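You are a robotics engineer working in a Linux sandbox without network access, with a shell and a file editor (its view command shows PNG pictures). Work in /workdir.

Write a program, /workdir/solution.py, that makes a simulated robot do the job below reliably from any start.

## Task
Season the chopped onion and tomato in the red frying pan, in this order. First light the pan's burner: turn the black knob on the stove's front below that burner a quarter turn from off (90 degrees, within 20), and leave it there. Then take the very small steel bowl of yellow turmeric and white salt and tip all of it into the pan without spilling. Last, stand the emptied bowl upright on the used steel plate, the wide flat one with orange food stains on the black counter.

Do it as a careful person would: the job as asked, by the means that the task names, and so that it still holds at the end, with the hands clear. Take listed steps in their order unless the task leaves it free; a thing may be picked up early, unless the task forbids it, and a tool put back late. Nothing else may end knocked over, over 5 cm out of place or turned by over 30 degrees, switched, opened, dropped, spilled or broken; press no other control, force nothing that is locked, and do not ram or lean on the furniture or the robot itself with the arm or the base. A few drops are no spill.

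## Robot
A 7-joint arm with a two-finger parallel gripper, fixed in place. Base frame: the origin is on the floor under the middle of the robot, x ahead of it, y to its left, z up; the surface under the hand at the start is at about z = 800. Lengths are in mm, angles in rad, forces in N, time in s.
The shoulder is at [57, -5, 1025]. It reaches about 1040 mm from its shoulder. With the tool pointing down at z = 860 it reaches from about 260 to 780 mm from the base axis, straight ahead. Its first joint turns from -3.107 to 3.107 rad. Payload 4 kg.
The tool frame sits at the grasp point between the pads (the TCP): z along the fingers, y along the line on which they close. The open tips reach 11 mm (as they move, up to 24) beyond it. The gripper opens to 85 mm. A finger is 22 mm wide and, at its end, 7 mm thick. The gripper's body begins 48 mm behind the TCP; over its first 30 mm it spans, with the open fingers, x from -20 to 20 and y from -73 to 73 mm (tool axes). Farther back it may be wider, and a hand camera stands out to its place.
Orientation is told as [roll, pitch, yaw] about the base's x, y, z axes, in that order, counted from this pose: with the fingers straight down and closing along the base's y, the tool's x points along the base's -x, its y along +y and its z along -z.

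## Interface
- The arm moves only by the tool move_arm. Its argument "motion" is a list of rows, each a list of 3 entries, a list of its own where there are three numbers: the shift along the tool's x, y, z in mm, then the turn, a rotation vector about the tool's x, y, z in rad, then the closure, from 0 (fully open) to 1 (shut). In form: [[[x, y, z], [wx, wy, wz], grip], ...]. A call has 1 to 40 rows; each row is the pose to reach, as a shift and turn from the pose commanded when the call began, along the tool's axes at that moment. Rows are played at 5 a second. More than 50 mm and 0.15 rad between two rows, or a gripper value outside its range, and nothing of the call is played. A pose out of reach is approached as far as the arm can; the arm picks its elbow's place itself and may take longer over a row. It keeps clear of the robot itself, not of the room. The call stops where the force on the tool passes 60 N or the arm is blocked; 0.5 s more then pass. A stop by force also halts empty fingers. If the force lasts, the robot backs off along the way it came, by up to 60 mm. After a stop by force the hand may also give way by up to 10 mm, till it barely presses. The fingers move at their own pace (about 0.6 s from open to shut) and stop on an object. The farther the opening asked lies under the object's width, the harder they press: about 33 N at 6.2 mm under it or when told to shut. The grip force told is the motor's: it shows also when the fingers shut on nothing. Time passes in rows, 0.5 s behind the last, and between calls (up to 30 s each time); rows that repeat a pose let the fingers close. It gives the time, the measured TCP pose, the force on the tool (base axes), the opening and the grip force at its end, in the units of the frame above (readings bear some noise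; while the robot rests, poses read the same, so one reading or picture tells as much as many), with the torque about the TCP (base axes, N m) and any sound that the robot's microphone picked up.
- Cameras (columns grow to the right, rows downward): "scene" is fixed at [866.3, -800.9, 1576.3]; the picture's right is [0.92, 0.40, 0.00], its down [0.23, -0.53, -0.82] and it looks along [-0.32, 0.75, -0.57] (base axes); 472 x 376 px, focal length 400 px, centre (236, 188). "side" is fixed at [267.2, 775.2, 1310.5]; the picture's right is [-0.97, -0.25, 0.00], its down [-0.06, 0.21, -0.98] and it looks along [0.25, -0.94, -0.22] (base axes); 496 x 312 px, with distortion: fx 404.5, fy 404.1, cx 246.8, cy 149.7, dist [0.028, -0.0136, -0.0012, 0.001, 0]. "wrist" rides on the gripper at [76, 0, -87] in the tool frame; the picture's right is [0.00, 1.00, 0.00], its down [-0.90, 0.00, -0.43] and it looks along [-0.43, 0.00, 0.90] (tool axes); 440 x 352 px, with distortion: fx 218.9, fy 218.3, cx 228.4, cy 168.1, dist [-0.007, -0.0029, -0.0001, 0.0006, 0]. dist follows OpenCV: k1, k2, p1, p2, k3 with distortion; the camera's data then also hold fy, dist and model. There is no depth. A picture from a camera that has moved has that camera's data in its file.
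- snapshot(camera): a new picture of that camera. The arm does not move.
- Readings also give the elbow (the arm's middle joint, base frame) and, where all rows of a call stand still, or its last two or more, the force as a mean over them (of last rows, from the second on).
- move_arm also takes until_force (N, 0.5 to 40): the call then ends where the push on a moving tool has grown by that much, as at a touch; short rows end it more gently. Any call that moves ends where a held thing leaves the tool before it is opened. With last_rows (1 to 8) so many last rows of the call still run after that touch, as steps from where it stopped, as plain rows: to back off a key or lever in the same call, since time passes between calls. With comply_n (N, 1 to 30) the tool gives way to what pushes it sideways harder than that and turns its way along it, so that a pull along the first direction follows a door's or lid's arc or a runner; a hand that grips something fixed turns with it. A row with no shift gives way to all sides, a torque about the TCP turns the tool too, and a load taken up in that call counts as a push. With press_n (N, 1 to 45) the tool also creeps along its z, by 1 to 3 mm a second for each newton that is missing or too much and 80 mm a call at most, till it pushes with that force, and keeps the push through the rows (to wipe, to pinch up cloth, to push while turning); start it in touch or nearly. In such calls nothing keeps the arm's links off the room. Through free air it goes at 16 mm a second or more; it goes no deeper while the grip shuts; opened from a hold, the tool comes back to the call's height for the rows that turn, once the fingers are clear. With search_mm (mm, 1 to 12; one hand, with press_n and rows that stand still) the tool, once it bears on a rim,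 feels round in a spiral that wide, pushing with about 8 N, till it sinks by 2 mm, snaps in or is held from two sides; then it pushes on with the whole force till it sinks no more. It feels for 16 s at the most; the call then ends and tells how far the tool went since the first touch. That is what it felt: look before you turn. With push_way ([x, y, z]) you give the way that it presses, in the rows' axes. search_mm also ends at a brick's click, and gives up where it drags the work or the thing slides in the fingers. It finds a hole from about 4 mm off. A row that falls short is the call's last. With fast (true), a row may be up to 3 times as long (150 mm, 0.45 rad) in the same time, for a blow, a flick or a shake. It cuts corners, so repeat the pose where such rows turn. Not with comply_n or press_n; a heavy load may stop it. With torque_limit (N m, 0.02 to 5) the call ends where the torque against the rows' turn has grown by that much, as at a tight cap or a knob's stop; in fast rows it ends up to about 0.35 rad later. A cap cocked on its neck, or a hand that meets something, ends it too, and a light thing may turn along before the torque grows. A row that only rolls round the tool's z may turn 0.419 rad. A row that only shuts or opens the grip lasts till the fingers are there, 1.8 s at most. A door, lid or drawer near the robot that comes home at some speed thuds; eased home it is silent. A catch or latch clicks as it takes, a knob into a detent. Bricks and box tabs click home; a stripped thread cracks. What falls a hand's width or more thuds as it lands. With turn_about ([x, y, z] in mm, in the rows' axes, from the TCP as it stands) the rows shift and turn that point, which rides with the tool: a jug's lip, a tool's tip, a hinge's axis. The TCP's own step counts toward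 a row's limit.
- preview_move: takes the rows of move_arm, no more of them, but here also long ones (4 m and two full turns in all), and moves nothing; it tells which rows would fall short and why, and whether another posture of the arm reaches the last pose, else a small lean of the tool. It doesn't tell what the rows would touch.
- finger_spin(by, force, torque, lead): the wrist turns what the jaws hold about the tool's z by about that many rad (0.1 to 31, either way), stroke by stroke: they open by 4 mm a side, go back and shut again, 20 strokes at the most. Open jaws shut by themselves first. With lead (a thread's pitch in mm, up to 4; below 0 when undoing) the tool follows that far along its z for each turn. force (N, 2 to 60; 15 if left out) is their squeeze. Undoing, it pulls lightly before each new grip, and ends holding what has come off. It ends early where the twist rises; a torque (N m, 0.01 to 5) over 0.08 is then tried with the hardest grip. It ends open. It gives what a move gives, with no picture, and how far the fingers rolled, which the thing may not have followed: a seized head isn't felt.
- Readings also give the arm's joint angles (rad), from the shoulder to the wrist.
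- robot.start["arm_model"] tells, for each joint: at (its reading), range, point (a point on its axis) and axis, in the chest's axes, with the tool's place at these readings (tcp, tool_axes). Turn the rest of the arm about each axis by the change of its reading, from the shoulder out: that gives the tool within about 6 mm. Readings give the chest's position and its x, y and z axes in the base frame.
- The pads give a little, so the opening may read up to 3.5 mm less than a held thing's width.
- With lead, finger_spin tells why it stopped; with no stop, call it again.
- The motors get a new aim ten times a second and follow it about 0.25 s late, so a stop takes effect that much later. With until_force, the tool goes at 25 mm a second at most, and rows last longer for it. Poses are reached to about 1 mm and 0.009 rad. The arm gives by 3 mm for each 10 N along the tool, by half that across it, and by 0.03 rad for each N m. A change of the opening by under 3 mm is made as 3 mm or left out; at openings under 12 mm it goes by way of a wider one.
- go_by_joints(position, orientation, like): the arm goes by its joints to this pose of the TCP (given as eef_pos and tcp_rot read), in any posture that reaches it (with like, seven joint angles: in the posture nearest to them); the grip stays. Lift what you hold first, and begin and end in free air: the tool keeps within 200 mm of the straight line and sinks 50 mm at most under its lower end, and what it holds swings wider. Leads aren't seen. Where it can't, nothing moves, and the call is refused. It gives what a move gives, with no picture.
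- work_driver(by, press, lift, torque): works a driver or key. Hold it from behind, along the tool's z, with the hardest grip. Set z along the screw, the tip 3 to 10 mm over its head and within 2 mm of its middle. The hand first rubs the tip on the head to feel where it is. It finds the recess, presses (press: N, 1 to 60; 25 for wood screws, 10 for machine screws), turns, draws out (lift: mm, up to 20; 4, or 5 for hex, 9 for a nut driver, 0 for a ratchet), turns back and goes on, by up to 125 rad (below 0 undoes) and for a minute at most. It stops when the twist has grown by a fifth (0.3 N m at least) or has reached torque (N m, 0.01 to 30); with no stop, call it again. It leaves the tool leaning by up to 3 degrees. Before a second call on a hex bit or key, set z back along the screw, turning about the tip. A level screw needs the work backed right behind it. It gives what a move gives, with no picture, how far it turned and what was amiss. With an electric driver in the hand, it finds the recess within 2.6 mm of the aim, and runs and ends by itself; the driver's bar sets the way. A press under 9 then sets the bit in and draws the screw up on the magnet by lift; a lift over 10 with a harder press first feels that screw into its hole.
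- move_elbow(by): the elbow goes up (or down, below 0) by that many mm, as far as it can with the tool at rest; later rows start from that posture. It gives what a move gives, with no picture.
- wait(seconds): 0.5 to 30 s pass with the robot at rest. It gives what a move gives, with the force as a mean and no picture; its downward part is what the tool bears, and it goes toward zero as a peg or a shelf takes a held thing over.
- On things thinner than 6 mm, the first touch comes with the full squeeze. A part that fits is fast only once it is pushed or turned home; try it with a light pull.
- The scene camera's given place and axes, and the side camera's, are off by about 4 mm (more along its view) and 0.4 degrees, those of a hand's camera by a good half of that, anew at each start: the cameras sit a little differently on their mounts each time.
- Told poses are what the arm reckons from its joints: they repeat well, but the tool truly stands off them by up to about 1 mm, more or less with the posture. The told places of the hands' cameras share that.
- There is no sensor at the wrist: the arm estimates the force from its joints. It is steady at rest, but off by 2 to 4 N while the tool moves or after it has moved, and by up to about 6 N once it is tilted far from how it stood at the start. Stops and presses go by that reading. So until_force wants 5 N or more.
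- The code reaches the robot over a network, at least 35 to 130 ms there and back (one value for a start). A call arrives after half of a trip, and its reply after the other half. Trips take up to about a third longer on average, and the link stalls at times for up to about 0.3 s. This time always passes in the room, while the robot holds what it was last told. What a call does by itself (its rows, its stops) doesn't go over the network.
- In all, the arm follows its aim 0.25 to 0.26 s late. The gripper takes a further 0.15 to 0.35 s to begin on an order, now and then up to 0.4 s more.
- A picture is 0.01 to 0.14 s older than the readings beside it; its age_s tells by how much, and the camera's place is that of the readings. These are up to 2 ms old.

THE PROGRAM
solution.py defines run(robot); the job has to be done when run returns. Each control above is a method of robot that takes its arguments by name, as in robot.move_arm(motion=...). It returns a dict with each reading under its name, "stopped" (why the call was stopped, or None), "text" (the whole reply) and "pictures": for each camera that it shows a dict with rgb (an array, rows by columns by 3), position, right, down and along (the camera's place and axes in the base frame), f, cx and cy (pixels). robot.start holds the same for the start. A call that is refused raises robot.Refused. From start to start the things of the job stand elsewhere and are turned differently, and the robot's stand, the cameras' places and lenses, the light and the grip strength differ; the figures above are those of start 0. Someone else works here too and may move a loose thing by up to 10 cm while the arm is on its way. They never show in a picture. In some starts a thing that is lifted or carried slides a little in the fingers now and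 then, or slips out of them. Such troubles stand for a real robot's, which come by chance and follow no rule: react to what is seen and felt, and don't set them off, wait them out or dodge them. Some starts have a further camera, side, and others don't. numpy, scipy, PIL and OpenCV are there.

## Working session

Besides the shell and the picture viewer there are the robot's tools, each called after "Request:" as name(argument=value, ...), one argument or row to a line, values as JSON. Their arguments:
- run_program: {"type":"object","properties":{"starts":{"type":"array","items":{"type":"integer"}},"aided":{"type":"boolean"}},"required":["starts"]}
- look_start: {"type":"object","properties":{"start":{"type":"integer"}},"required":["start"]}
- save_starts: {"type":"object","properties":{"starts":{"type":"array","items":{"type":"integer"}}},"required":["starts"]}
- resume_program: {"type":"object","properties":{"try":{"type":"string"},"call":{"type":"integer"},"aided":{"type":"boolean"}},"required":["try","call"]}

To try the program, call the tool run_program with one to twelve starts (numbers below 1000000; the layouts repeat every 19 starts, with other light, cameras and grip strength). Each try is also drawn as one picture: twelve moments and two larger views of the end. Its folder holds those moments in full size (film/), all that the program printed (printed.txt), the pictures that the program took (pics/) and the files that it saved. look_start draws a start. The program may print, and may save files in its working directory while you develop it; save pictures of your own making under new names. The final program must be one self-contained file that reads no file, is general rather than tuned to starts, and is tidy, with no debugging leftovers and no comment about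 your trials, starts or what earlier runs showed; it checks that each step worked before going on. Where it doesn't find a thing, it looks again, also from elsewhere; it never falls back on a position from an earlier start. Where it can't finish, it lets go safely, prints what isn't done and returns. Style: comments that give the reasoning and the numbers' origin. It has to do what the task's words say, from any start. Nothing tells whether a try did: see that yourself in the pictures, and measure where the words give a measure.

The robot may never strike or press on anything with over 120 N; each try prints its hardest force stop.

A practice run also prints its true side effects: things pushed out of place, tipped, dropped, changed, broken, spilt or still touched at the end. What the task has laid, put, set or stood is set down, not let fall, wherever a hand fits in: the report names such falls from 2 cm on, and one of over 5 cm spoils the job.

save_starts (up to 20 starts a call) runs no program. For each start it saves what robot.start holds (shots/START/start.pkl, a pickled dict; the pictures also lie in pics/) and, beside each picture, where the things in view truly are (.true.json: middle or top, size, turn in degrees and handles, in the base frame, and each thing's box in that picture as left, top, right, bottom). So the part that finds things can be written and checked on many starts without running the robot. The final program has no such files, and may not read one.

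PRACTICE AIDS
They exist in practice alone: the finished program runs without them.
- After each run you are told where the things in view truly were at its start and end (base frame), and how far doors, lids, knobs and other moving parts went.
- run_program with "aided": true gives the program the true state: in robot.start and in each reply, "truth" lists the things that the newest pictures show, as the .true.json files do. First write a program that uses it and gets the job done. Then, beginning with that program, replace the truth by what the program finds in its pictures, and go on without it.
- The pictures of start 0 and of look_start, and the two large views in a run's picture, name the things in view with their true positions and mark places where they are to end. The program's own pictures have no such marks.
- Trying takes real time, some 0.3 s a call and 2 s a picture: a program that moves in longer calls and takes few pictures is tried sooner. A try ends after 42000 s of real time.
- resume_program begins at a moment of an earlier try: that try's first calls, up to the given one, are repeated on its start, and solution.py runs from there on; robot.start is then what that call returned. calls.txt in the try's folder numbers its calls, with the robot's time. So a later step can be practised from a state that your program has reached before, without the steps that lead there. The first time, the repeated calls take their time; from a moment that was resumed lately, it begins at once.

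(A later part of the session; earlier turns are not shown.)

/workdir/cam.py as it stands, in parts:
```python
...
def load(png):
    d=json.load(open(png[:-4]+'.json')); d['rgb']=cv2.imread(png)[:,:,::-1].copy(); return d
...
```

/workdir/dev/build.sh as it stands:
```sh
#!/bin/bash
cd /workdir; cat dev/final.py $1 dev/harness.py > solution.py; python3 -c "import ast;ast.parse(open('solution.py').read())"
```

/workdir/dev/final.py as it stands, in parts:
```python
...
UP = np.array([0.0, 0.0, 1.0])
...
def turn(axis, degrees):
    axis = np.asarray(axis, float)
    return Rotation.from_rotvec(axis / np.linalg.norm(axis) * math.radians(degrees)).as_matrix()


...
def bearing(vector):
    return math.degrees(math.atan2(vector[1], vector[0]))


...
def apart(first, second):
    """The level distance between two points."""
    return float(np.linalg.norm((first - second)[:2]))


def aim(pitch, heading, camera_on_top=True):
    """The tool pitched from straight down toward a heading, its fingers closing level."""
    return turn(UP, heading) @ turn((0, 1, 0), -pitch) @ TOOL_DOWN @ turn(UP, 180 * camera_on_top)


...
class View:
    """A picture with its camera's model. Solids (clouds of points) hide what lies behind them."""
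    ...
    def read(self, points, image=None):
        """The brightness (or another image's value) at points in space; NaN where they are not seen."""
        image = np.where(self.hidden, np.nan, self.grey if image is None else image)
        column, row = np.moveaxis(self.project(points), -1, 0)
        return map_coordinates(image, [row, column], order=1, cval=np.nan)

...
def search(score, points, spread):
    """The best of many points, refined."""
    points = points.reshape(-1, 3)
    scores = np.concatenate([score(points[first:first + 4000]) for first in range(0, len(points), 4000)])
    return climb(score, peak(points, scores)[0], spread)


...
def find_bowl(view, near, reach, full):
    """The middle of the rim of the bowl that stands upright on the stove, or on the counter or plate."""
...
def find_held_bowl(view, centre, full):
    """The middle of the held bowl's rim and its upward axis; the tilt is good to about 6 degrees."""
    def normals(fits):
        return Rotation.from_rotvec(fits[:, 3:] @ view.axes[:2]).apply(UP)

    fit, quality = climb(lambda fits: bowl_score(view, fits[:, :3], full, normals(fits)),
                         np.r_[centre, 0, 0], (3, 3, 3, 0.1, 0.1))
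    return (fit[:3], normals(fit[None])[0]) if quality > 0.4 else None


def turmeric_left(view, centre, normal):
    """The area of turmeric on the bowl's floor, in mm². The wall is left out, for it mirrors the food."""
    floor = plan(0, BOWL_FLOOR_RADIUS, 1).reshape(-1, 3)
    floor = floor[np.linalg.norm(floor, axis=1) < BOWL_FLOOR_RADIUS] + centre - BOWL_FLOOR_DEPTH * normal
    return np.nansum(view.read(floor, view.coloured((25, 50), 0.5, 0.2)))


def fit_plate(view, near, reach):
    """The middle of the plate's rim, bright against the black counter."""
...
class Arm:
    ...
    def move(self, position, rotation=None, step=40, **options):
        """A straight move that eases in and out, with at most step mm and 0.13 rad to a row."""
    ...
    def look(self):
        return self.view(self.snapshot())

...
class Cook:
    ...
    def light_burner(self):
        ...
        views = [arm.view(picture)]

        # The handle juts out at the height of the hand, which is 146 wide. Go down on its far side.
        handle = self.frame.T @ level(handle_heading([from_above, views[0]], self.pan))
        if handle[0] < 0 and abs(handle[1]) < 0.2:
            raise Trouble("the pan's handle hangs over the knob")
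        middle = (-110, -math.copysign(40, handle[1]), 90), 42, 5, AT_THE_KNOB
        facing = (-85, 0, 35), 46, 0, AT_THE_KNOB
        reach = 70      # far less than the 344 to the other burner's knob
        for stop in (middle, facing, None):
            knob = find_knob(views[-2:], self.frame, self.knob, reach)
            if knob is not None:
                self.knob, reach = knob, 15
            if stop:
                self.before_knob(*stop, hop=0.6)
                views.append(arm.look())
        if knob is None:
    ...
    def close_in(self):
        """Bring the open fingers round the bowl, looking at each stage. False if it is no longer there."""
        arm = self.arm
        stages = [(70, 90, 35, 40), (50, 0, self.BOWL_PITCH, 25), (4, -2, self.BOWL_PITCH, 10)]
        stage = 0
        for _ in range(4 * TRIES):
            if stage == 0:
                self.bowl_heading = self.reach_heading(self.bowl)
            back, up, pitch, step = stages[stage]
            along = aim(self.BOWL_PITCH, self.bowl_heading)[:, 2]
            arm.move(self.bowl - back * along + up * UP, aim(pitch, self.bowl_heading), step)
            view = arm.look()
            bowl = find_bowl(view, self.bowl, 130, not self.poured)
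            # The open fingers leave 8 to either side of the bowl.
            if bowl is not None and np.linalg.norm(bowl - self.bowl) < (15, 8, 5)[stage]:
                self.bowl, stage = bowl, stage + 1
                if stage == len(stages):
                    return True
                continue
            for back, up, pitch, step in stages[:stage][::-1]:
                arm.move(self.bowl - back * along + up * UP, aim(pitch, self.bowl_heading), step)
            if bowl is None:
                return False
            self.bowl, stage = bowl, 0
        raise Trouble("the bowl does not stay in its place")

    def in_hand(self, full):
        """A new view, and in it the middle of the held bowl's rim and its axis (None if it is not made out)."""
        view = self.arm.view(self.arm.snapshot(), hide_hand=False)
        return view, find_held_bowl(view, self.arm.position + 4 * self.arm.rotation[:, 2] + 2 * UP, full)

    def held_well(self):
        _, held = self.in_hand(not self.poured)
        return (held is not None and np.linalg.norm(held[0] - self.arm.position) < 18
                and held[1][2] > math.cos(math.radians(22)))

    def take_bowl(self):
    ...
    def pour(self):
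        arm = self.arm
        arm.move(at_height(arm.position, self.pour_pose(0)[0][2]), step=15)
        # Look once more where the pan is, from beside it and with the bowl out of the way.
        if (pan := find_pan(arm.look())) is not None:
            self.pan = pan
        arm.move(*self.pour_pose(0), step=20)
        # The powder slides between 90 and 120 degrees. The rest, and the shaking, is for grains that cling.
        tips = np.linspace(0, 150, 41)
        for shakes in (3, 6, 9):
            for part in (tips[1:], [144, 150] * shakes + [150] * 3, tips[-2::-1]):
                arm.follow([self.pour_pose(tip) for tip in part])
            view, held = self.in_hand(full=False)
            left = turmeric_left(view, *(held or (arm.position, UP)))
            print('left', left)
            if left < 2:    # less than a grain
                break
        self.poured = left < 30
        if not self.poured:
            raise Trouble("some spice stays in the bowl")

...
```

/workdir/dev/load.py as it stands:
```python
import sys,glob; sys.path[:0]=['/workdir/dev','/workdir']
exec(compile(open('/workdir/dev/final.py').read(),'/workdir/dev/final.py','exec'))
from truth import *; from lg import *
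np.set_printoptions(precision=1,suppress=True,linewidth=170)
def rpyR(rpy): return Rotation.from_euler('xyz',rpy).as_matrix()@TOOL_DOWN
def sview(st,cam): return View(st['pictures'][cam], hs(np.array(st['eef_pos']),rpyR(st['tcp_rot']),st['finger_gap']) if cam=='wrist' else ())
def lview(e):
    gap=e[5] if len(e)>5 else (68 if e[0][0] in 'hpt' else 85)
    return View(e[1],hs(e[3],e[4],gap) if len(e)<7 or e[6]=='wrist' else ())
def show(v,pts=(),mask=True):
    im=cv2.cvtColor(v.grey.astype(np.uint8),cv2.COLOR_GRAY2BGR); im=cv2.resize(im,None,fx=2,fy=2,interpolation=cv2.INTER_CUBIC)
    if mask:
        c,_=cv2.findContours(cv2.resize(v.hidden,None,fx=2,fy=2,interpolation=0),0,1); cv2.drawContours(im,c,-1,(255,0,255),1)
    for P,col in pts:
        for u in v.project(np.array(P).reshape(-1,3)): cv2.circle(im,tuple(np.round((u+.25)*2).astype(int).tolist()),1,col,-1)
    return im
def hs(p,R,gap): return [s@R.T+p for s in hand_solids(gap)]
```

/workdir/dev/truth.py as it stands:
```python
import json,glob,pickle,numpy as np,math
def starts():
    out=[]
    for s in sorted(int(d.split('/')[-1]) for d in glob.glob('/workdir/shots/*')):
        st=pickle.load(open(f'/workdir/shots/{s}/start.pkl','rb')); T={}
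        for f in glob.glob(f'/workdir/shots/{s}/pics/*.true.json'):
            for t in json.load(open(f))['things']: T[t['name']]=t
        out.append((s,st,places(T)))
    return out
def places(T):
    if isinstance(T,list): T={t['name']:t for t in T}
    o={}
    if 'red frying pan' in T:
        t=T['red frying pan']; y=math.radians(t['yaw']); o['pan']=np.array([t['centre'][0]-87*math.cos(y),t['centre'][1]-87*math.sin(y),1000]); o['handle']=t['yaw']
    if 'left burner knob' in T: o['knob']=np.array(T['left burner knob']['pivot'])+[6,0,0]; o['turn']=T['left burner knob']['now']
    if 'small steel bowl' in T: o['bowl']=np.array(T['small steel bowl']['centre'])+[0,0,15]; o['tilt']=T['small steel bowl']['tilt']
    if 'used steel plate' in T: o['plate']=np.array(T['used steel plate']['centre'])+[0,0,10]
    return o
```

Request:
run_program(
  starts=[101,102,103,104,105,106,107,108,109,110,111,112],
)

```text
start 101: the program ran to its end; ended at 119 s after 57 calls; force stops 0; side effects: none; picture: runs/025_start101/film.png
truly, at the start (base frame, mm): left burner knob middle [607.0, 0.0, 868.0], turned to 0.0 degrees (shut 0.0, open 180.0); small steel bowl middle [671.0, -116.0, 933.0], turned -90.0 degrees; red frying pan middle [699.0, 46.0, 978.0], turned 155.0 degrees; used steel plate middle [304.0, -342.0, 811.0], turned 103.0 degrees; wooden spatula middle [350.0, 71.0, 804.0], turned -90.0 degrees
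truly, at the end (base frame, mm): left burner knob middle [607.0, 0.0, 868.0], turned to 86.8 degrees (shut 0.0, open 180.0); small steel bowl middle [302.0, -347.0, 819.0], turned -83.0 degrees; red frying pan middle [699.0, 46.0, 978.0], turned 155.0 degrees; used steel plate middle [304.0, -342.0, 811.0], turned 103.0 degrees; sponge middle [510.0, -550.0, 816.0]; serving spoon middle [520.0, -250.0, 811.0], turned 86.0 degrees; right burner knob middle [607.0, -344.0, 868.0], turned to 0.0 degrees (shut 0.0, open 180.0)
truly, parts that move: left burner knob turns from 0 (shut) to 180 (open) degrees: 0 at the start, 0 to 86.8 on the way, 86.8 at the end; right burner knob turns from 0 (shut) to 180 (open) degrees: 0 at the start, 0 to 0 on the way, 0 at the end
left 0.0
Done: lighting the burner.
Done: tipping the spices into the pan.
Done: standing the bowl on the plate.

start 102: the program ran to its end; ended at 122 s after 57 calls; force stops 0; side effects: none; picture: runs/025_start102/film.png
truly, at the start (base frame, mm): left burner knob middle [607.0, 0.0, 868.0], turned to 0.0 degrees (shut 0.0, open 180.0); small steel bowl middle [671.0, -116.0, 933.0], turned -90.0 degrees; red frying pan middle [699.0, 46.0, 978.0], turned 155.0 degrees; used steel plate middle [291.0, -237.0, 811.0], turned 176.0 degrees; wooden spatula middle [350.0, 71.0, 804.0], turned -90.0 degrees
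truly, at the end (base frame, mm): left burner knob middle [607.0, 0.0, 868.0], turned to 86.6 degrees (shut 0.0, open 180.0); small steel bowl middle [294.0, -238.0, 819.0], turned -60.0 degrees; red frying pan middle [699.0, 46.0, 978.0], turned 155.0 degrees; used steel plate middle [291.0, -237.0, 811.0], turned 176.0 degrees; serving spoon middle [520.0, -250.0, 811.0], turned 86.0 degrees; right burner knob middle [607.0, -344.0, 868.0], turned to 0.0 degrees (shut 0.0, open 180.0); wooden spatula middle [350.0, 71.0, 804.0], turned -90.0 degrees; sponge middle [510.0, -550.0, 816.0]
truly, parts that move: left burner knob turns from 0 (shut) to 180 (open) degrees: 0 at the start, 0 to 86.6 on the way, 86.6 at the end; right burner knob turns from 0 (shut) to 180 (open) degrees: 0 at the start, 0 to 0 on the way, 0 at the end
left 0.0
Done: lighting the burner.
Done: tipping the spices into the pan.
Done: standing the bowl on the plate.

start 103: the program ran to its end; ended at 119 s after 57 calls; force stops 0; side effects: none; picture: runs/025_start103/film.png
truly, at the start (base frame, mm): left burner knob middle [607.0, -50.0, 868.0], turned to 0.0 degrees (shut 0.0, open 180.0); small steel bowl middle [671.0, -166.0, 933.0], turned -90.0 degrees; red frying pan middle [699.0, -4.0, 978.0], turned 155.0 degrees; used steel plate middle [322.0, -462.0, 811.0], turned 87.0 degrees; wooden spatula middle [350.0, 21.0, 804.0], turned -90.0 degrees
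truly, at the end (base frame, mm): left burner knob middle [607.0, -50.0, 868.0], turned to 87.0 degrees (shut 0.0, open 180.0); small steel bowl middle [323.0, -462.0, 819.0], turned -121.0 degrees; red frying pan middle [699.0, -4.0, 978.0], turned 155.0 degrees; used steel plate middle [322.0, -462.0, 811.0], turned 87.0 degrees; sponge middle [510.0, -600.0, 816.0]; right burner knob middle [607.0, -394.0, 868.0], turned to 0.0 degrees (shut 0.0, open 180.0); serving spoon middle [520.0, -300.0, 811.0], turned 86.0 degrees
truly, parts that move: left burner knob turns from 0 (shut) to 180 (open) degrees: 0 at the start, 0 to 87 on the way, 87 at the end; right burner knob turns from 0 (shut) to 180 (open) degrees: 0 at the start, 0 to 0 on the way, 0 at the end
left 0.0
Done: lighting the burner.
Done: tipping the spices into the pan.
Done: standing the bowl on the plate.

start 104: the program ran to its end; ended at 120 s after 57 calls; force stops 0; side effects: none; picture: runs/025_start104/film.png
truly, at the start (base frame, mm): left burner knob middle [657.0, 50.0, 868.0], turned to 0.0 degrees (shut 0.0, open 180.0); small steel bowl middle [721.0, -66.0, 933.0], turned -90.0 degrees; red frying pan middle [749.0, 96.0, 978.0], turned 155.0 degrees; used steel plate middle [387.0, -304.0, 811.0], turned 94.0 degrees
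truly, at the end (base frame, mm): left burner knob middle [657.0, 50.0, 868.0], turned to 86.8 degrees (shut 0.0, open 180.0); small steel bowl middle [389.0, -305.0, 819.0], turned -84.0 degrees; red frying pan middle [749.0, 96.0, 978.0], turned 155.0 degrees; used steel plate middle [387.0, -304.0, 811.0], turned 94.0 degrees; sponge middle [560.0, -500.0, 816.0]; right burner knob middle [657.0, -294.0, 868.0], turned to 0.0 degrees (shut 0.0, open 180.0); serving spoon middle [570.0, -200.0, 811.0], turned 86.0 degrees
truly, parts that move: left burner knob turns from 0 (shut) to 180 (open) degrees: 0 at the start, 0 to 86.8 on the way, 86.8 at the end; right burner knob turns from 0 (shut) to 180 (open) degrees: 0 at the start, 0 to 0 on the way, 0 at the end
left 0.0
Done: lighting the burner.
Done: tipping the spices into the pan.
Done: standing the bowl on the plate.

start 105: the program ran to its end; ended at 119 s after 57 calls; force stops 0; side effects: none; picture: runs/025_start105/film.png
truly, at the start (base frame, mm): left burner knob middle [607.0, 0.0, 868.0], turned to 0.0 degrees (shut 0.0, open 180.0); small steel bowl middle [671.0, -116.0, 933.0], turned -90.0 degrees; red frying pan middle [699.0, 46.0, 978.0], turned 155.0 degrees; used steel plate middle [286.0, -227.0, 811.0], turned -91.0 degrees; wooden spatula middle [350.0, 71.0, 804.0], turned -90.0 degrees
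truly, at the end (base frame, mm): left burner knob middle [607.0, 0.0, 868.0], turned to 86.9 degrees (shut 0.0, open 180.0); small steel bowl middle [284.0, -229.0, 819.0], turned -50.0 degrees; red frying pan middle [699.0, 46.0, 978.0], turned 155.0 degrees; used steel plate middle [286.0, -227.0, 811.0], turned -91.0 degrees; serving spoon middle [520.0, -250.0, 811.0], turned 86.0 degrees; right burner knob middle [607.0, -344.0, 868.0], turned to 0.0 degrees (shut 0.0, open 180.0); wooden spatula middle [350.0, 71.0, 804.0], turned -90.0 degrees; sponge middle [510.0, -550.0, 816.0]
truly, parts that move: left burner knob turns from 0 (shut) to 180 (open) degrees: 0 at the start, 0 to 86.9 on the way, 86.9 at the end; right burner knob turns from 0 (shut) to 180 (open) degrees: 0 at the start, 0 to 0 on the way, 0 at the end
left 0.0
Done: lighting the burner.
Done: tipping the spices into the pan.
Done: standing the bowl on the plate.

start 106: the program ran to its end; ended at 124 s after 57 calls; force stops 0; side effects: none; picture: runs/025_start106/film.png
truly, at the start (base frame, mm): left burner knob middle [607.0, 0.0, 868.0], turned to 0.0 degrees (shut 0.0, open 180.0); small steel bowl middle [671.0, -116.0, 933.0], turned -90.0 degrees; red frying pan middle [699.0, 46.0, 978.0], turned 155.0 degrees; used steel plate middle [301.0, -448.0, 811.0], turned 10.0 degrees
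truly, at the end (base frame, mm): left burner knob middle [607.0, 0.0, 868.0], turned to 86.9 degrees (shut 0.0, open 180.0); small steel bowl middle [302.0, -450.0, 819.0], turned -117.0 degrees; red frying pan middle [699.0, 46.0, 978.0], turned 155.0 degrees; used steel plate middle [301.0, -448.0, 811.0], turned 10.0 degrees; sponge middle [510.0, -550.0, 816.0]; right burner knob middle [607.0, -344.0, 868.0], turned to 0.0 degrees (shut 0.0, open 180.0); serving spoon middle [520.0, -250.0, 811.0], turned 86.0 degrees
truly, parts that move: left burner knob turns from 0 (shut) to 180 (open) degrees: 0 at the start, 0 to 86.9 on the way, 86.9 at the end; right burner knob turns from 0 (shut) to 180 (open) degrees: 0 at the start, 0 to 0 on the way, 0 at the end
left 0.0
Done: lighting the burner.
Done: tipping the spices into the pan.
Done: standing the bowl on the plate.

start 107: the program ran to its end; ended at 121 s after 57 calls; force stops 0; side effects: none; picture: runs/025_start107/film.png
truly, at the start (base frame, mm): left burner knob middle [607.0, -50.0, 868.0], turned to 0.0 degrees (shut 0.0, open 180.0); small steel bowl middle [671.0, -166.0, 933.0], turned -90.0 degrees; red frying pan middle [699.0, -4.0, 978.0], turned 155.0 degrees; used steel plate middle [294.0, -380.0, 811.0], turned -87.0 degrees; wooden spatula middle [350.0, 21.0, 804.0], turned -90.0 degrees
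truly, at the end (base frame, mm): left burner knob middle [607.0, -50.0, 868.0], turned to 86.7 degrees (shut 0.0, open 180.0); small steel bowl middle [295.0, -380.0, 819.0], turned -98.0 degrees; red frying pan middle [699.0, -4.0, 978.0], turned 155.0 degrees; used steel plate middle [294.0, -380.0, 811.0], turned -87.0 degrees; serving spoon middle [520.0, -300.0, 811.0], turned 86.0 degrees; sponge middle [510.0, -600.0, 816.0]; right burner knob middle [607.0, -394.0, 868.0], turned to 0.0 degrees (shut 0.0, open 180.0)
truly, parts that move: left burner knob turns from 0 (shut) to 180 (open) degrees: 0 at the start, 0 to 86.7 on the way, 86.7 at the end; right burner knob turns from 0 (shut) to 180 (open) degrees: 0 at the start, 0 to 0 on the way, 0 at the end
left 0.0
Done: lighting the burner.
Done: tipping the spices into the pan.
Done: standing the bowl on the plate.

start 108: the program ran to its end; ended at 122 s after 58 calls; force stops 0; side effects: none; picture: runs/025_start108/film.png
truly, at the start (base frame, mm): left burner knob middle [607.0, 50.0, 868.0], turned to 0.0 degrees (shut 0.0, open 180.0); small steel bowl middle [671.0, -66.0, 933.0], turned -90.0 degrees; red frying pan middle [699.0, 96.0, 978.0], turned 155.0 degrees; used steel plate middle [332.0, -191.0, 811.0], turned 93.0 degrees
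truly, at the end (base frame, mm): left burner knob middle [607.0, 50.0, 868.0], turned to 87.1 degrees (shut 0.0, open 180.0); small steel bowl middle [332.0, -189.0, 819.0], turned -49.0 degrees; red frying pan middle [699.0, 96.0, 978.0], turned 155.0 degrees; used steel plate middle [332.0, -191.0, 811.0], turned 93.0 degrees; serving spoon middle [520.0, -200.0, 811.0], turned 86.0 degrees; right burner knob middle [607.0, -294.0, 868.0], turned to 0.0 degrees (shut 0.0, open 180.0); sponge middle [510.0, -500.0, 816.0]; wooden spatula middle [350.0, 121.0, 804.0], turned -90.0 degrees
truly, parts that move: left burner knob turns from 0 (shut) to 180 (open) degrees: 0 at the start, 0 to 87.1 on the way, 87.1 at the end; right burner knob turns from 0 (shut) to 180 (open) degrees: 0 at the start, 0 to 0 on the way, 0 at the end
left 0.0
Done: lighting the burner.
Done: tipping the spices into the pan.
Done: standing the bowl on the plate.

start 109: the program ran to its end; ended at 120 s after 58 calls; force stops 0; side effects: none; picture: runs/025_start109/film.png
truly, at the start (base frame, mm): left burner knob middle [607.0, 50.0, 868.0], turned to 0.0 degrees (shut 0.0, open 180.0); small steel bowl middle [671.0, -66.0, 933.0], turned -90.0 degrees; red frying pan middle [699.0, 96.0, 978.0], turned 155.0 degrees; used steel plate middle [303.0, -252.0, 811.0], turned -78.0 degrees
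truly, at the end (base frame, mm): left burner knob middle [607.0, 50.0, 868.0], turned to 87.0 degrees (shut 0.0, open 180.0); small steel bowl middle [304.0, -251.0, 819.0], turned -63.0 degrees; red frying pan middle [699.0, 96.0, 978.0], turned 155.0 degrees; used steel plate middle [303.0, -252.0, 811.0], turned -78.0 degrees; serving spoon middle [520.0, -200.0, 811.0], turned 86.0 degrees; right burner knob middle [607.0, -294.0, 868.0], turned to 0.0 degrees (shut 0.0, open 180.0); sponge middle [510.0, -500.0, 816.0]; wooden spatula middle [350.0, 121.0, 804.0], turned -90.0 degrees
truly, parts that move: left burner knob turns from 0 (shut) to 180 (open) degrees: 0 at the start, 0 to 87 on the way, 87 at the end; right burner knob turns from 0 (shut) to 180 (open) degrees: 0 at the start, 0 to 0 on the way, 0 at the end
left 0.0
Done: lighting the burner.
Done: tipping the spices into the pan.
Done: standing the bowl on the plate.

start 110: the program ran to its end; ended at 119 s after 57 calls; force stops 0; side effects: none; picture: runs/025_start110/film.png
truly, at the start (base frame, mm): left burner knob middle [607.0, -50.0, 868.0], turned to 0.0 degrees (shut 0.0, open 180.0); small steel bowl middle [671.0, -166.0, 933.0], turned -90.0 degrees; red frying pan middle [699.0, -4.0, 978.0], turned 155.0 degrees; used steel plate middle [306.0, -378.0, 811.0], turned -17.0 degrees
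truly, at the end (base frame, mm): left burner knob middle [607.0, -50.0, 868.0], turned to 86.8 degrees (shut 0.0, open 180.0); small steel bowl middle [307.0, -376.0, 819.0], turned -95.0 degrees; red frying pan middle [699.0, -4.0, 978.0], turned 155.0 degrees; used steel plate middle [306.0, -378.0, 811.0], turned -17.0 degrees; serving spoon middle [520.0, -300.0, 811.0], turned 86.0 degrees; right burner knob middle [607.0, -394.0, 868.0], turned to 0.0 degrees (shut 0.0, open 180.0); sponge middle [510.0, -600.0, 816.0]; wooden spatula middle [350.0, 21.0, 804.0], turned -90.0 degrees
truly, parts that move: left burner knob turns from 0 (shut) to 180 (open) degrees: 0 at the start, 0 to 86.8 on the way, 86.8 at the end; right burner knob turns from 0 (shut) to 180 (open) degrees: 0 at the start, 0 to 0 on the way, 0 at the end
left 0.0
Done: lighting the burner.
Done: tipping the spices into the pan.
Done: standing the bowl on the plate.

start 111: the program ran to its end; ended at 122 s after 58 calls; force stops 0; side effects: none; picture: runs/025_start111/film.png
truly, at the start (base frame, mm): left burner knob middle [607.0, 50.0, 868.0], turned to 0.0 degrees (shut 0.0, open 180.0); small steel bowl middle [671.0, -66.0, 933.0], turned -90.0 degrees; red frying pan middle [699.0, 96.0, 978.0], turned 155.0 degrees; used steel plate middle [318.0, -188.0, 811.0], turned 91.0 degrees
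truly, at the end (base frame, mm): left burner knob middle [607.0, 50.0, 868.0], turned to 87.2 degrees (shut 0.0, open 180.0); small steel bowl middle [322.0, -192.0, 819.0], turned -38.0 degrees; red frying pan middle [699.0, 96.0, 978.0], turned 155.0 degrees; used steel plate middle [318.0, -188.0, 811.0], turned 91.0 degrees; serving spoon middle [520.0, -200.0, 811.0], turned 86.0 degrees; right burner knob middle [607.0, -294.0, 868.0], turned to 0.0 degrees (shut 0.0, open 180.0); sponge middle [510.0, -500.0, 816.0]; wooden spatula middle [350.0, 121.0, 804.0], turned -90.0 degrees
truly, parts that move: left burner knob turns from 0 (shut) to 180 (open) degrees: 0 at the start, 0 to 87.2 on the way, 87.2 at the end; right burner knob turns from 0 (shut) to 180 (open) degrees: 0 at the start, 0 to 0 on the way, 0 at the end
left 0.0
Done: lighting the burner.
Done: tipping the spices into the pan.
Done: standing the bowl on the plate.

start 112: the program ran to its end; ended at 120 s after 57 calls; force stops 0; side effects: none; picture: runs/025_start112/film.png
truly, at the start (base frame, mm): left burner knob middle [657.0, 0.0, 868.0], turned to 0.0 degrees (shut 0.0, open 180.0); small steel bowl middle [721.0, -116.0, 933.0], turned -90.0 degrees; red frying pan middle [749.0, 46.0, 978.0], turned 155.0 degrees; used steel plate middle [355.0, -257.0, 811.0], turned 92.0 degrees
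truly, at the end (base frame, mm): left burner knob middle [657.0, 0.0, 868.0], turned to 86.8 degrees (shut 0.0, open 180.0); small steel bowl middle [358.0, -261.0, 819.0], turned -73.0 degrees; red frying pan middle [749.0, 46.0, 978.0], turned 155.0 degrees; used steel plate middle [355.0, -257.0, 811.0], turned 92.0 degrees; serving spoon middle [570.0, -250.0, 811.0], turned 86.0 degrees; right burner knob middle [657.0, -344.0, 868.0], turned to 0.0 degrees (shut 0.0, open 180.0); sponge middle [560.0, -550.0, 816.0]; wooden spatula middle [400.0, 71.0, 804.0], turned -90.0 degrees
truly, parts that move: left burner knob turns from 0 (shut) to 180 (open) degrees: 0 at the start, 0 to 86.8 on the way, 86.8 at the end; right burner knob turns from 0 (shut) to 180 (open) degrees: 0 at the start, 0 to 0 on the way, 0 at the end
left 0.0
Done: lighting the burner.
Done: tipping the spices into the pan.
Done: standing the bowl on the plate.
```

```bash
cd /workdir && cat > dev/summ.py <<'E'
import sys,glob,re,ast,numpy as np
for d in sorted(glob.glob(f'/workdir/runs/{sys.argv[1]}_*')):
    L=[l for l in open(d+'/trace.txt') if l.strip()]
    q=np.array([ast.literal_eval(re.search(r'q=(\[.*?\])',l).group(1)) for l in L]); ez=[float(re.search(r'ez=(\d+)',l).group(1)) for l in L]
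    F=np.array([ast.literal_eval(re.search(r'F=(\[.*?\])',l).group(1)) for l in L])
    gaps=[float(re.search(r'gap=([\d.]+)',l).group(1)) for l in L if 'season' in l]
    g=[x for i,x in enumerate(gaps) if x<84 and (i==0 or abs(x-gaps[i-1])>0.25)]
    st=[l.split()[3].split('/')[-1]+'@'+re.search(r'p=\[.*?(\d+)\]',l).group(1) for l in L if 'stopped' in l]
    hd=[l.split()[0]+l[l.index("['"):].strip()[:50] for l in L if "['" in l]
    print(d.split('/')[-1],'ez',min(ez),'|q|',np.abs(q[1:]).max(0),'F',np.linalg.norm(F,axis=1).max().round(1),'gap',g,st,hd)
E
python3 dev/summ.py 025; python3 dev/summ.py 024
cat > dev/ends.py <<'E'
import sys,glob,cv2,numpy as np
ims=[]
for d in sorted(glob.glob(f'/workdir/runs/{sys.argv[1]}_*')):
    im=cv2.imread(sorted(glob.glob(d+'/film/*.png'))[-1]); im=cv2.resize(im,(472,376)); cv2.putText(im,d.split('_')[-1],(5,15),0,0.5,(0,255,255),1); ims.append(im)
while len(ims)%4: ims.append(ims[0]*0)
cv2.imwrite('/workdir/v/a.png',np.vstack([np.hstack(ims[i:i+4]) for i in range(0,len(ims),4)]))
E
python3 dev/ends.py 025
```

```text
025_start101 ez 1180.0 |q| [2.02 1.19 0.96 2.46 2.36 1.76 2.52] F 7.2 gap [68.8, 67.6, 67.3, 66.9, 66.1] ['set_down@834'] []
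025_start102 ez 1181.0 |q| [1.84 1.19 0.98 2.46 2.34 1.75 2.52] F 5.6 gap [68.4] ['set_down@834'] []
025_start103 ez 1174.0 |q| [1.92 1.21 1.03 2.45 2.22 1.75 2.54] F 4.2 gap [68.8] ['set_down@835'] []
025_start104 ez 1182.0 |q| [2.05 1.19 1.1  2.29 2.42 1.74 2.54] F 3.6 gap [68.8] ['set_down@834'] []
025_start105 ez 1180.0 |q| [1.93 1.2  0.96 2.46 2.34 1.76 2.52] F 5.5 gap [68.8, 68.5, 67.5] ['set_down@834'] []
025_start106 ez 1180.0 |q| [2.15 1.2  1.04 2.46 2.34 1.74 2.53] F 5.9 gap [68.9] ['set_down@834'] []
025_start107 ez 1175.0 |q| [1.97 1.21 1.02 2.45 2.22 1.76 2.59] F 5.4 gap [68.8] ['set_down@835'] []
025_start108 ez 1183.0 |q| [1.8  1.19 1.19 2.45 2.47 1.75 2.51] F 4.9 gap [68.8] ['set_down@835'] []
025_start109 ez 1184.0 |q| [2.08 1.18 1.27 2.45 2.45 1.74 2.51] F 7.5 gap [68.9, 68.3] ['set_down@835'] []
025_start110 ez 1175.0 |q| [1.88 1.21 1.03 2.44 2.22 1.74 2.55] F 7.7 gap [68.8] ['set_down@835'] []
025_start111 ez 1181.0 |q| [1.86 1.19 1.27 2.45 2.46 1.75 2.51] F 3.9 gap [68.8, 68.4, 67.7, 66.4] ['set_down@840'] []
025_start112 ez 1184.0 |q| [1.97 1.19 0.99 2.31 2.28 1.76 2.39] F 6.0 gap [68.8, 68.4, 68.0, 67.2] ['set_down@838'] []
024_start1 ez 1181.0 |q| [2.02 1.19 0.86 2.29 2.1  1.77 2.32] F 8.6 gap [68.8, 68.5] ['set_down@835'] []
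024_start10 ez 1179.0 |q| [1.86 1.2  0.99 2.47 2.28 1.75 2.47] F 4.4 gap [68.4] ['set_down@834'] []
024_start11 ez 1179.0 |q| [2.15 1.2  1.01 2.47 2.27 1.74 2.56] F 4.4 gap [68.8] ['set_down@835'] []
024_start12 ez 1176.0 |q| [1.92 1.2  1.02 2.44 2.16 1.74 2.56] F 5.0 gap [68.8, 68.4, 68.0, 67.6, 66.9] ['set_down@837'] []
024_start13 ez 1184.0 |q| [1.77 1.19 1.09 2.45 2.39 1.75 2.51] F 4.4 gap [68.7] ['set_down@835'] []
024_start2 ez 1183.0 |q| [1.91 1.19 1.   2.31 2.24 1.76 2.4 ] F 7.9 gap [68.9] ['set_down@834'] []
024_start3 ez 1182.0 |q| [2.12 1.19 0.99 2.3  2.22 1.76 2.42] F 10.4 gap [68.4, 68.0, 67.1, 66.4] ['set_down@839'] []
024_start4 ez 1180.0 |q| [1.99 1.2  0.99 2.46 2.26 1.74 2.51] F 2.9 gap [68.9, 68.3] ['set_down@836'] []
024_start5 ez 1179.0 |q| [1.16 1.2  0.96 2.48 2.35 1.77 2.53] F 5.4 gap [68.9] ['set_down@949'] []
024_start6 ez 1178.0 |q| [1.18 1.2  0.98 2.46 2.33 1.75 2.46] F 5.4 gap [68.7] ['set_down@948'] []
024_start7 ez 1180.0 |q| [1.91 1.19 0.96 2.47 2.28 1.76 2.52] F 5.6 gap [68.8, 68.0, 66.8] ['set_down@835'] []
024_start9 ez 1183.0 |q| [2.02 1.19 1.08 2.29 2.34 1.76 2.57] F 10.5 gap [68.8, 67.5, 67.2] ['set_down@837'] []
```

View /workdir/v/a.png

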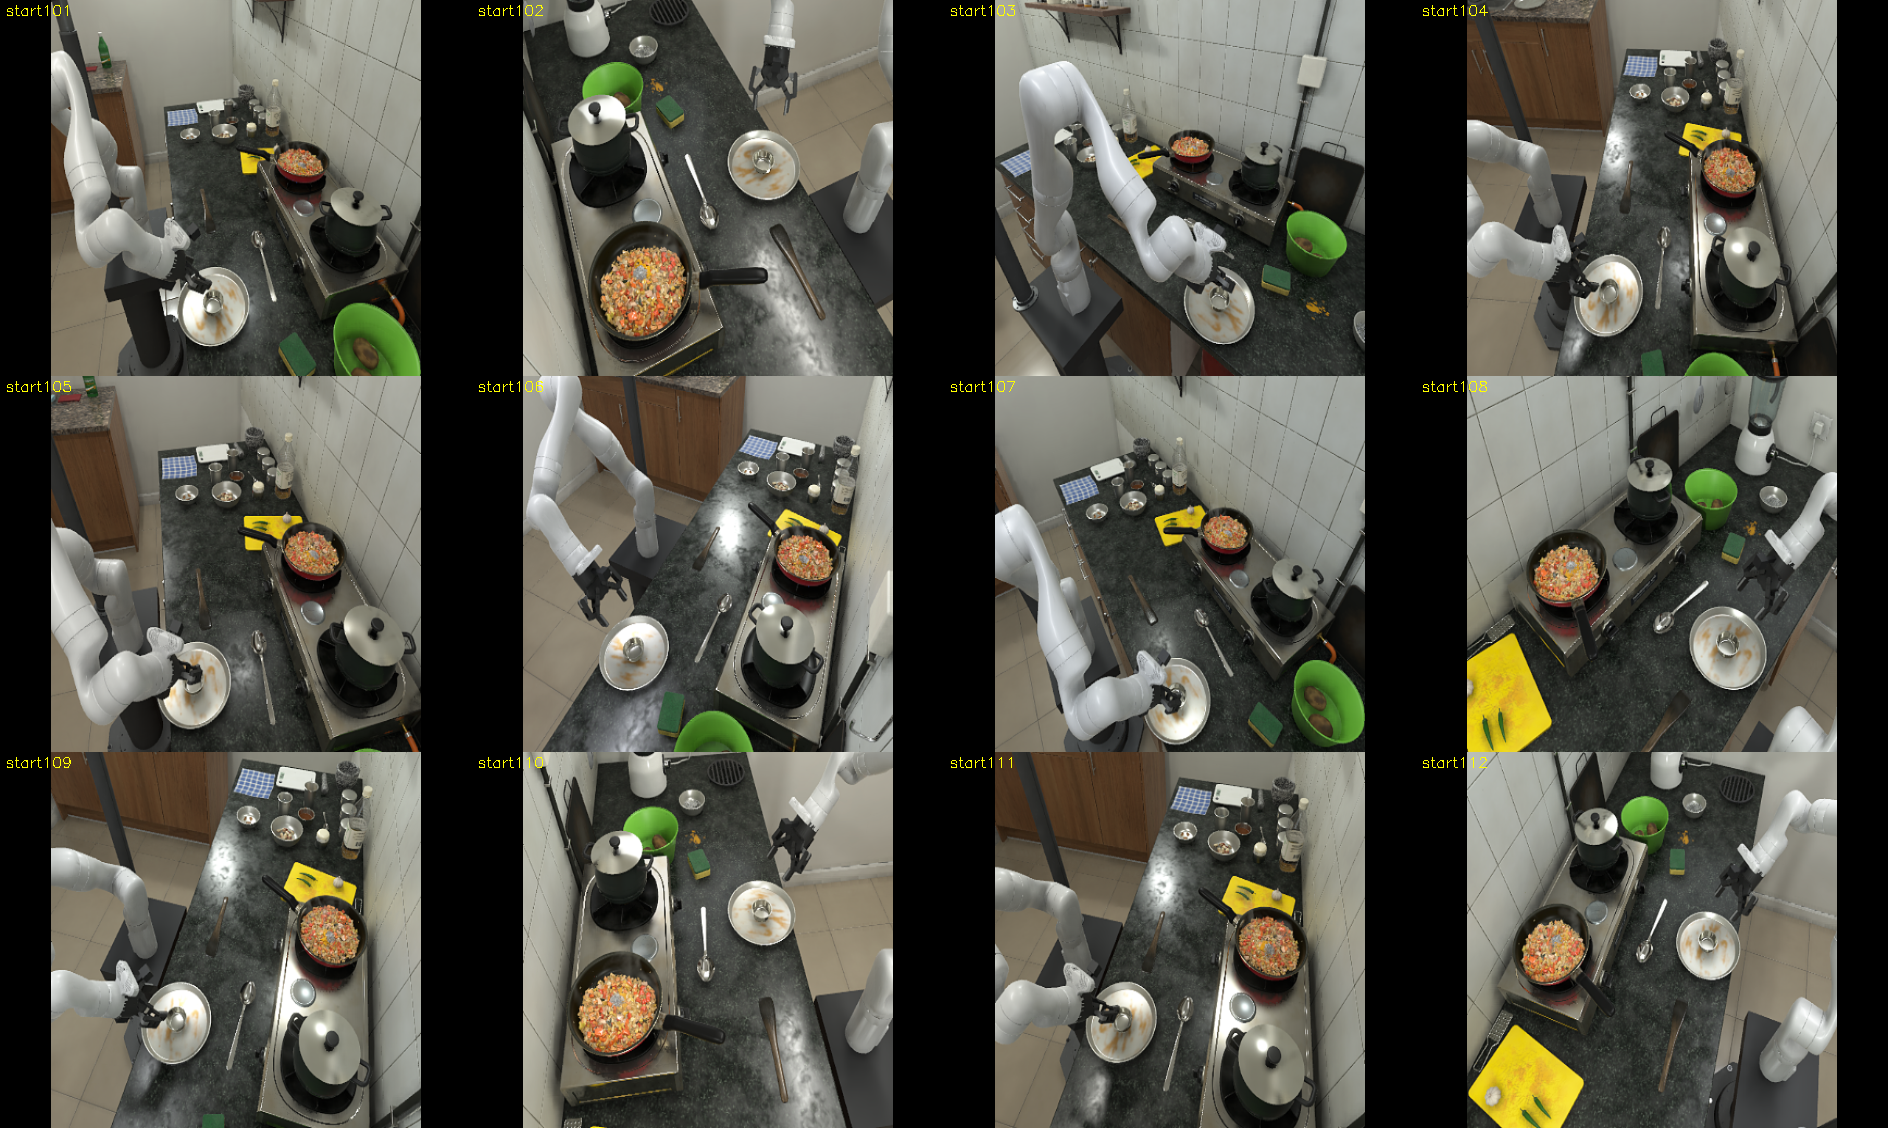

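```bash
cd /workdir && cat > dev/u1.py <<'E'
from load import *
import pickle
rows=[]
for d in sys.argv[1:]:
    L=pickle.load(open(f'/workdir/runs/{d}/log.pkl','rb')); ims=[]
    for e in L:
        if e[6]=='wrist' and 55<e[5]<75:
            im=cv2.cvtColor(np.array(e[1]['rgb']),cv2.COLOR_RGB2BGR)[130:320,130:330]
            im=cv2.resize(im,None,fx=1.5,fy=1.5,interpolation=cv2.INTER_CUBIC)
            v=View(e[1]); h=find_held_bowl(v,e[3]+4*e[4][:,2]+2*UP,len(ims)<2)
            t=f'{e[5]} '+('None' if h is None else f'{np.degrees(np.arccos(h[1][2])):.0f} {np.round(e[4].T@(h[0]-e[3]))}')
            T=places(e[2]); 
            if 'tilt' in T: t+=f" T{T['tilt']}"
            cv2.putText(im,t,(3,15),0,0.45,(0,255,255),1); ims.append(im)
    rows.append(np.hstack((ims+[ims[0]*0]*5)[:5]))
cv2.imwrite('/workdir/v/a.png',np.vstack(rows))
E
cd dev && python3 u1.py 025_start101 025_start111 024_start3 025_start112; grep -E "season" ../runs/025_start101/trace.txt | sed -E 's/q=\[[^]]*\]//' | cut -c1-150
```

```text
27 55.1 go_by_joints season/take_bowl/spot_bowl/look_from_above/travel p=[526, -70, 1174]  ez=1445 F=[0.0, -2.1, -2.2] gap=85.1  
28 59.3 go_by_joints season/take_bowl/spot_bowl/look_from_above/travel p=[578, -80, 1200]  ez=1445 F=[-0.2, -0.9, -2.8] gap=85.1  
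30 62.0 move_arm season/take_bowl/close_in/move p=[616, -138, 1077]  ez=1418 F=[0.2, -2.4, 0.8] gap=85.1  
32 64.3 move_arm season/take_bowl/close_in/move p=[631, -132, 977]  ez=1359 F=[0.1, -2.6, -1.3] gap=85.1  
34 66.7 move_arm season/take_bowl/close_in/move p=[668, -118, 948]  ez=1326 F=[-1.2, -4.0, -0.5] gap=85.1  
36 68.8 move_arm season/take_bowl/set_grip p=[668, -118, 948]  ez=1328 F=[-1.5, -3.5, -1.3] gap=68.8  
37 71.2 move_arm season/take_bowl/move p=[657, -123, 979]  ez=1355 F=[0.6, -2.9, -2.5] gap=68.8  
39 73.7 move_arm season/pour/move p=[656, -124, 1055]  ez=1395 F=[0.0, -3.7, -3.2] gap=68.8  
41 77.3 move_arm season/pour/move p=[743, 19, 1056]  ez=1386 F=[-1.0, -4.2, -2.3] gap=68.8  
42 85.9 move_arm season/pour p=[761, -16, 1140]  ez=1342 F=[-0.6, -5.0, -3.1] gap=67.6  
43 88.2 move_arm season/pour p=[761, -15, 1140]  ez=1344 F=[-1.4, -4.8, -2.2] gap=67.3  
44 96.8 move_arm season/pour p=[743, 19, 1055]  ez=1385 F=[-0.3, -2.7, -1.4] gap=67.3  
46 100.2 move_arm season/stand_on_plate/move p=[568, -87, 1055]  ez=1418 F=[0.1, -2.9, -3.8] gap=66.9  
48 106.4 move_arm season/stand_on_plate/move p=[249, -365, 996]  ez=1354 F=[-0.5, -2.8, -1.7] gap=66.9  
50 108.7 move_arm season/stand_on_plate/move p=[285, -350, 904]  ez=1313 F=[-1.0, -4.0, -0.8] gap=66.1  
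52 111.2 move_arm season/stand_on_plate/set_down/move p=[301, -344, 849]  ez=1276 F=[-0.8, -3.9, -1.1] gap=66.1  
53 113.8 move_arm season/stand_on_plate/set_down p=[300, -344, 834]  ez=1265 F=[-0.5, -3.6, 0.1] gap=66.1 stopped in row 10: the force on the tool cha
54 115.1 move_arm season/stand_on_plate/set_down/release/set_grip p=[300, -344, 834]  ez=1265 F=[-0.2, -3.5, -0.2] gap=84.7  
55 116.9 move_arm season/stand_on_plate/set_down/release/move p=[263, -363, 874]  ez=1289 F=[-0.2, -3.0, -1.8] gap=84.7  
57 119.4 move_arm season/stand_on_plate/move p=[263, -363, 973]  ez=1384 F=[0.2, -1.6, -2.5] gap=84.7  
```

View /workdir/v/a.png

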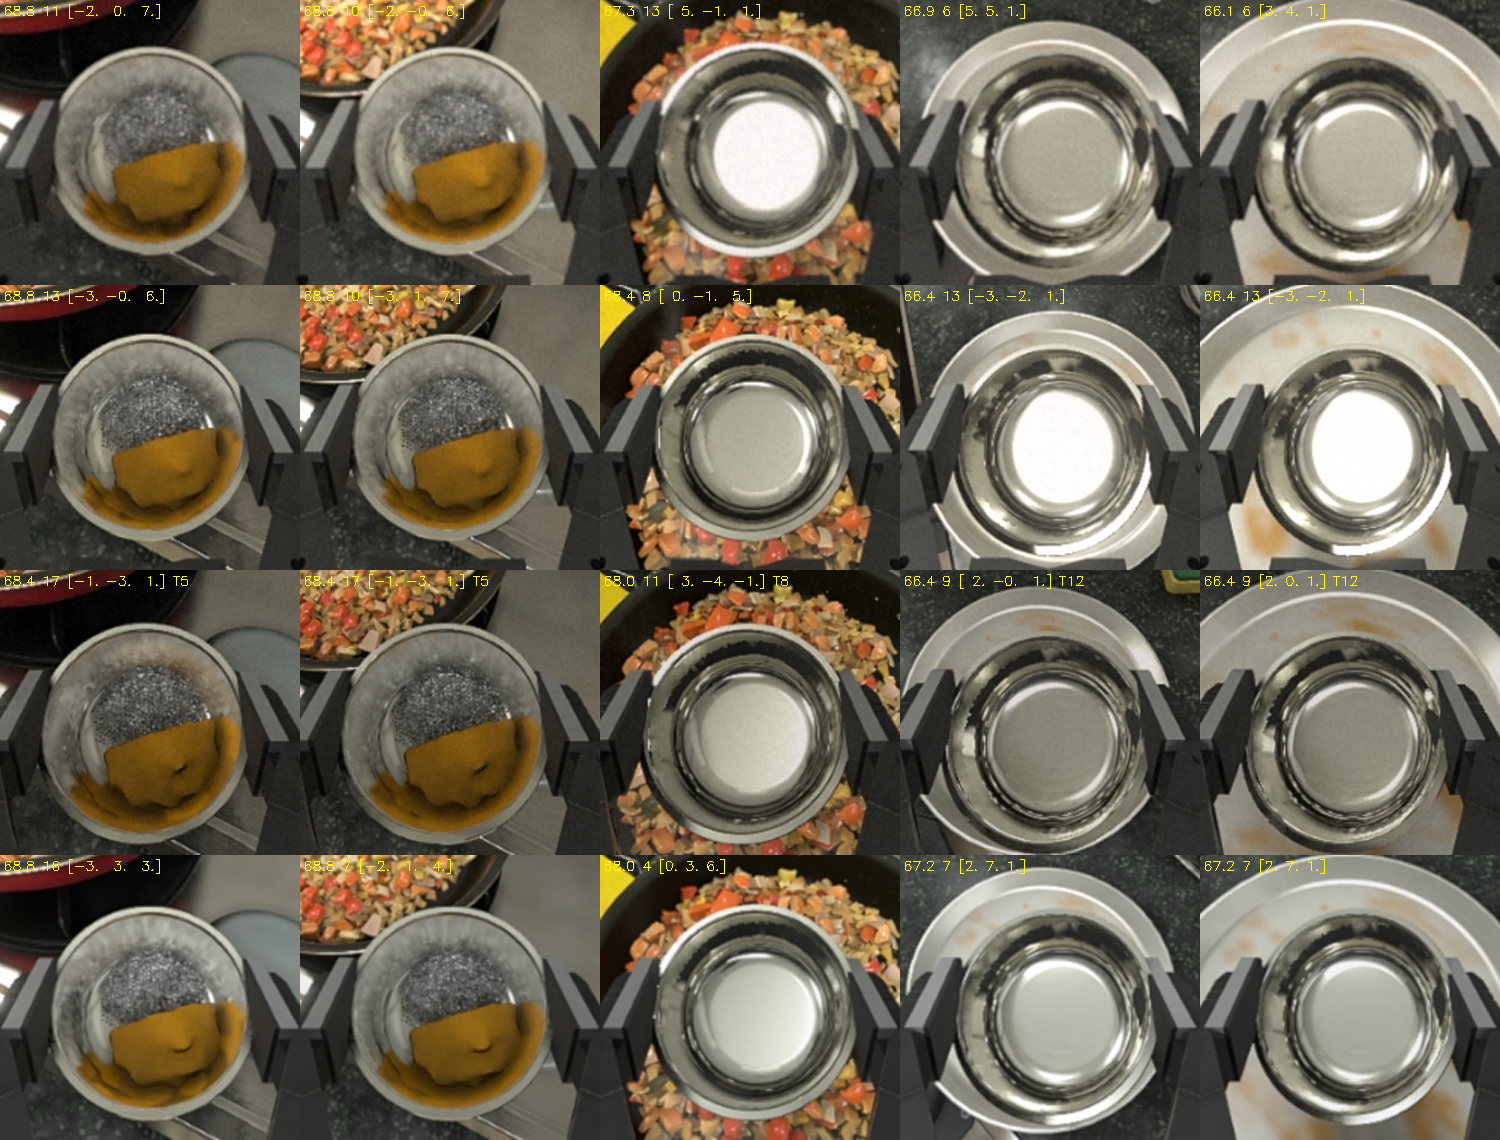

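```bash
cd /workdir && cat > dev/u3.py <<'E'
from load import *
import pickle
for d in sorted(glob.glob('/workdir/runs/02[34]_*')):
    L=pickle.load(open(f'{d}/log.pkl','rb')); out=[]
    for e in L:
        if e[6]=='wrist' and 55<e[5]<75:
            t=[t for t in e[2] if t['name']=='small steel bowl'][0]
            c=np.array(t['centre'])+15*UP
            hd=turn(UP,bearing(e[4][:,2]))
            out.append(f"{e[5]} {np.round(hd.T@(c-e[3])).astype(int)} T{t['tilt']}")
    print(d.split('_')[-1],' | '.join(out))
print(t)
E
cd dev && python3 u3.py
```

```text
start0 68.7 [ 5 -1  0] T1 | 68.7 [ 4 -1  0] T1 | 67.6 [ 6 -2  0] T9 | 67.6 [ 5 -2  0] T9 | 67.6 [ 5 -3  0] T8
start8 68.4 [5 0 0] T3 | 68.4 [ 4 -1  0] T3 | 68.4 [3 0 0] T3 | 68.4 [ 4 -1  0] T3 | 68.4 [ 4 -1  0] T3
start1 68.8 [ 3  0 -1] T0 | 68.8 [ 4  0 -1] T0 | 68.8 [ 3 -1 -2] T0 | 68.8 [ 4  0 -2] T1 | 68.5 [ 3  0 -2] T1
start10 68.4 [ 2  0 -1] T0 | 68.4 [2 0 0] T0 | 68.4 [ 2 -1 -2] T2 | 68.4 [ 1 -1  0] T2 | 68.4 [2 0 0] T2
start11 68.8 [6 0 0] T0 | 68.8 [ 6  0 -1] T0 | 68.8 [ 5  0 -1] T1 | 68.8 [ 6  0 -1] T0 | 68.8 [ 5  0 -1] T1
start12 68.8 [ 5  0 -1] T0 | 68.8 [ 4  0 -1] T0 | 68.0 [ 2  1 -1] T3 | 67.6 [ 2  1 -1] T4 | 66.9 [2 2 0] T7
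start13 68.7 [4 0 0] T1 | 68.7 [ 5  0 -1] T1 | 68.7 [ 4 -1  0] T1 | 68.7 [5 0 0] T1 | 68.7 [ 5 -1  0] T1
start2 68.9 [3 0 0] T1 | 68.9 [3 0 0] T1 | 68.9 [3 0 0] T1 | 68.9 [3 0 0] T1 | 68.9 [3 0 0] T1
start3 68.4 [ 2 -1  1] T5 | 68.4 [ 2 -2  0] T5 | 68.0 [ 2 -2  1] T8 | 66.4 [-1 -3 -1] T12 | 66.4 [-1 -2 -2] T12
start4 68.9 [ 4 -1  0] T2 | 68.9 [4 0 0] T2 | 68.9 [4 0 0] T1 | 68.3 [ 4 -1  0] T6 | 68.3 [ 4 -1  0] T6
start5 68.9 [6 1 0] T2 | 68.9 [6 1 0] T2 | 68.9 [6 2 0] T1
start6 68.7 [ 5  0 -1] T1 | 68.7 [ 4  0 -1] T1 | 68.7 [ 5  0 -1] T0
start7 68.8 [ 2  0 -1] T1 | 68.8 [3 1 0] T1 | 68.0 [2 1 0] T4 | 66.8 [0 1 1] T7 | 66.8 [1 1 1] T7
start9 68.8 [3 0 0] T2 | 68.8 [4 0 0] T2 | 67.5 [ 5 -2  1] T10 | 67.2 [ 2 -3  1] T12 | 67.2 [ 2 -2  1] T12
{'name': 'small steel bowl', 'centre': [373.0, -316.0, 891.0], 'size': [69.0, 67.0, 30.0], 'yaw': -81.0, 'tilt': 12, 'foot_top_z': [867.0, 915.0]}
```

```bash
cd /workdir && python3 - <<'E'
s=open('dev/final.py').read()
def rep(a,b):
    global s
    assert s.count(a)==1,(s.count(a),a)
    s=s.replace(a,b)
rep('''        _, held = self.in_hand(not self.poured)
        return (held is not None and np.linalg.norm(held[0] - self.arm.position) < 18
                and held[1][2] > math.cos(math.radians(22)))
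''','''        """The opening tells that the rim is held across its middle, the picture that the bowl has not swung."""
        _, (centre, normal) = self.in_hand(not self.poured)
        return self.arm.gap > 63 and np.linalg.norm(centre - self.arm.position) < 18 and normal[2] > 0.85
''')
rep('''        """A new view, and in it the middle of the held bowl's rim and its axis (None if it is not made out)."""''',
'''        """A new view, and in it the middle of the held bowl's rim and its axis."""''')
rep('''    """The middle of the held bowl's rim and its upward axis; the tilt is good to about 6 degrees."""''',
'''    """The middle of the held bowl's rim and its upward axis, good to about 10 degrees; as gripped, if unclear."""''')
rep("if quality > 0.4 else None\n\n\ndef turmeric_left","if quality > 0.4 else (centre, UP)\n\n\ndef turmeric_left")
rep("left = turmeric_left(view, *(held or (arm.position, UP)))\n            print('left', left)\n","left = turmeric_left(view, *held)\n")
rep("reach = 70      # far less than the 344 to the other burner's knob","reach = 130     # under half of the 344 to the other burner's knob")
rep('''        view = arm.look()
        bowl, plate = find_bowl(view, rim, 100, False), fit_plate(view, self.plate, 130)
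        # The plate's flat floor has a radius of 95, the bowl's foot one of 24.
        self.placed = bowl is not None and apart(bowl, self.plate if plate is None else plate) < 65
        arm.move(arm.position + 100 * UP, aim(40, heading))
''','''        near = self.stands_on_plate()
        arm.move(arm.position + 100 * UP, aim(40, heading))
        self.placed = near or self.stands_on_plate()

    def stands_on_plate(self):
        view = self.arm.look()
        bowl, plate = find_bowl(view, self.bowl, 100, False), fit_plate(view, self.plate, 130)
        # The plate's flat floor has a radius of 95, the bowl's foot one of 24.
        return bowl is not None and apart(bowl, self.plate if plate is None else plate) < 65
''')
open('dev/final.py','w').write(s)
E
dev/build.sh
```

```text
(no output)
```

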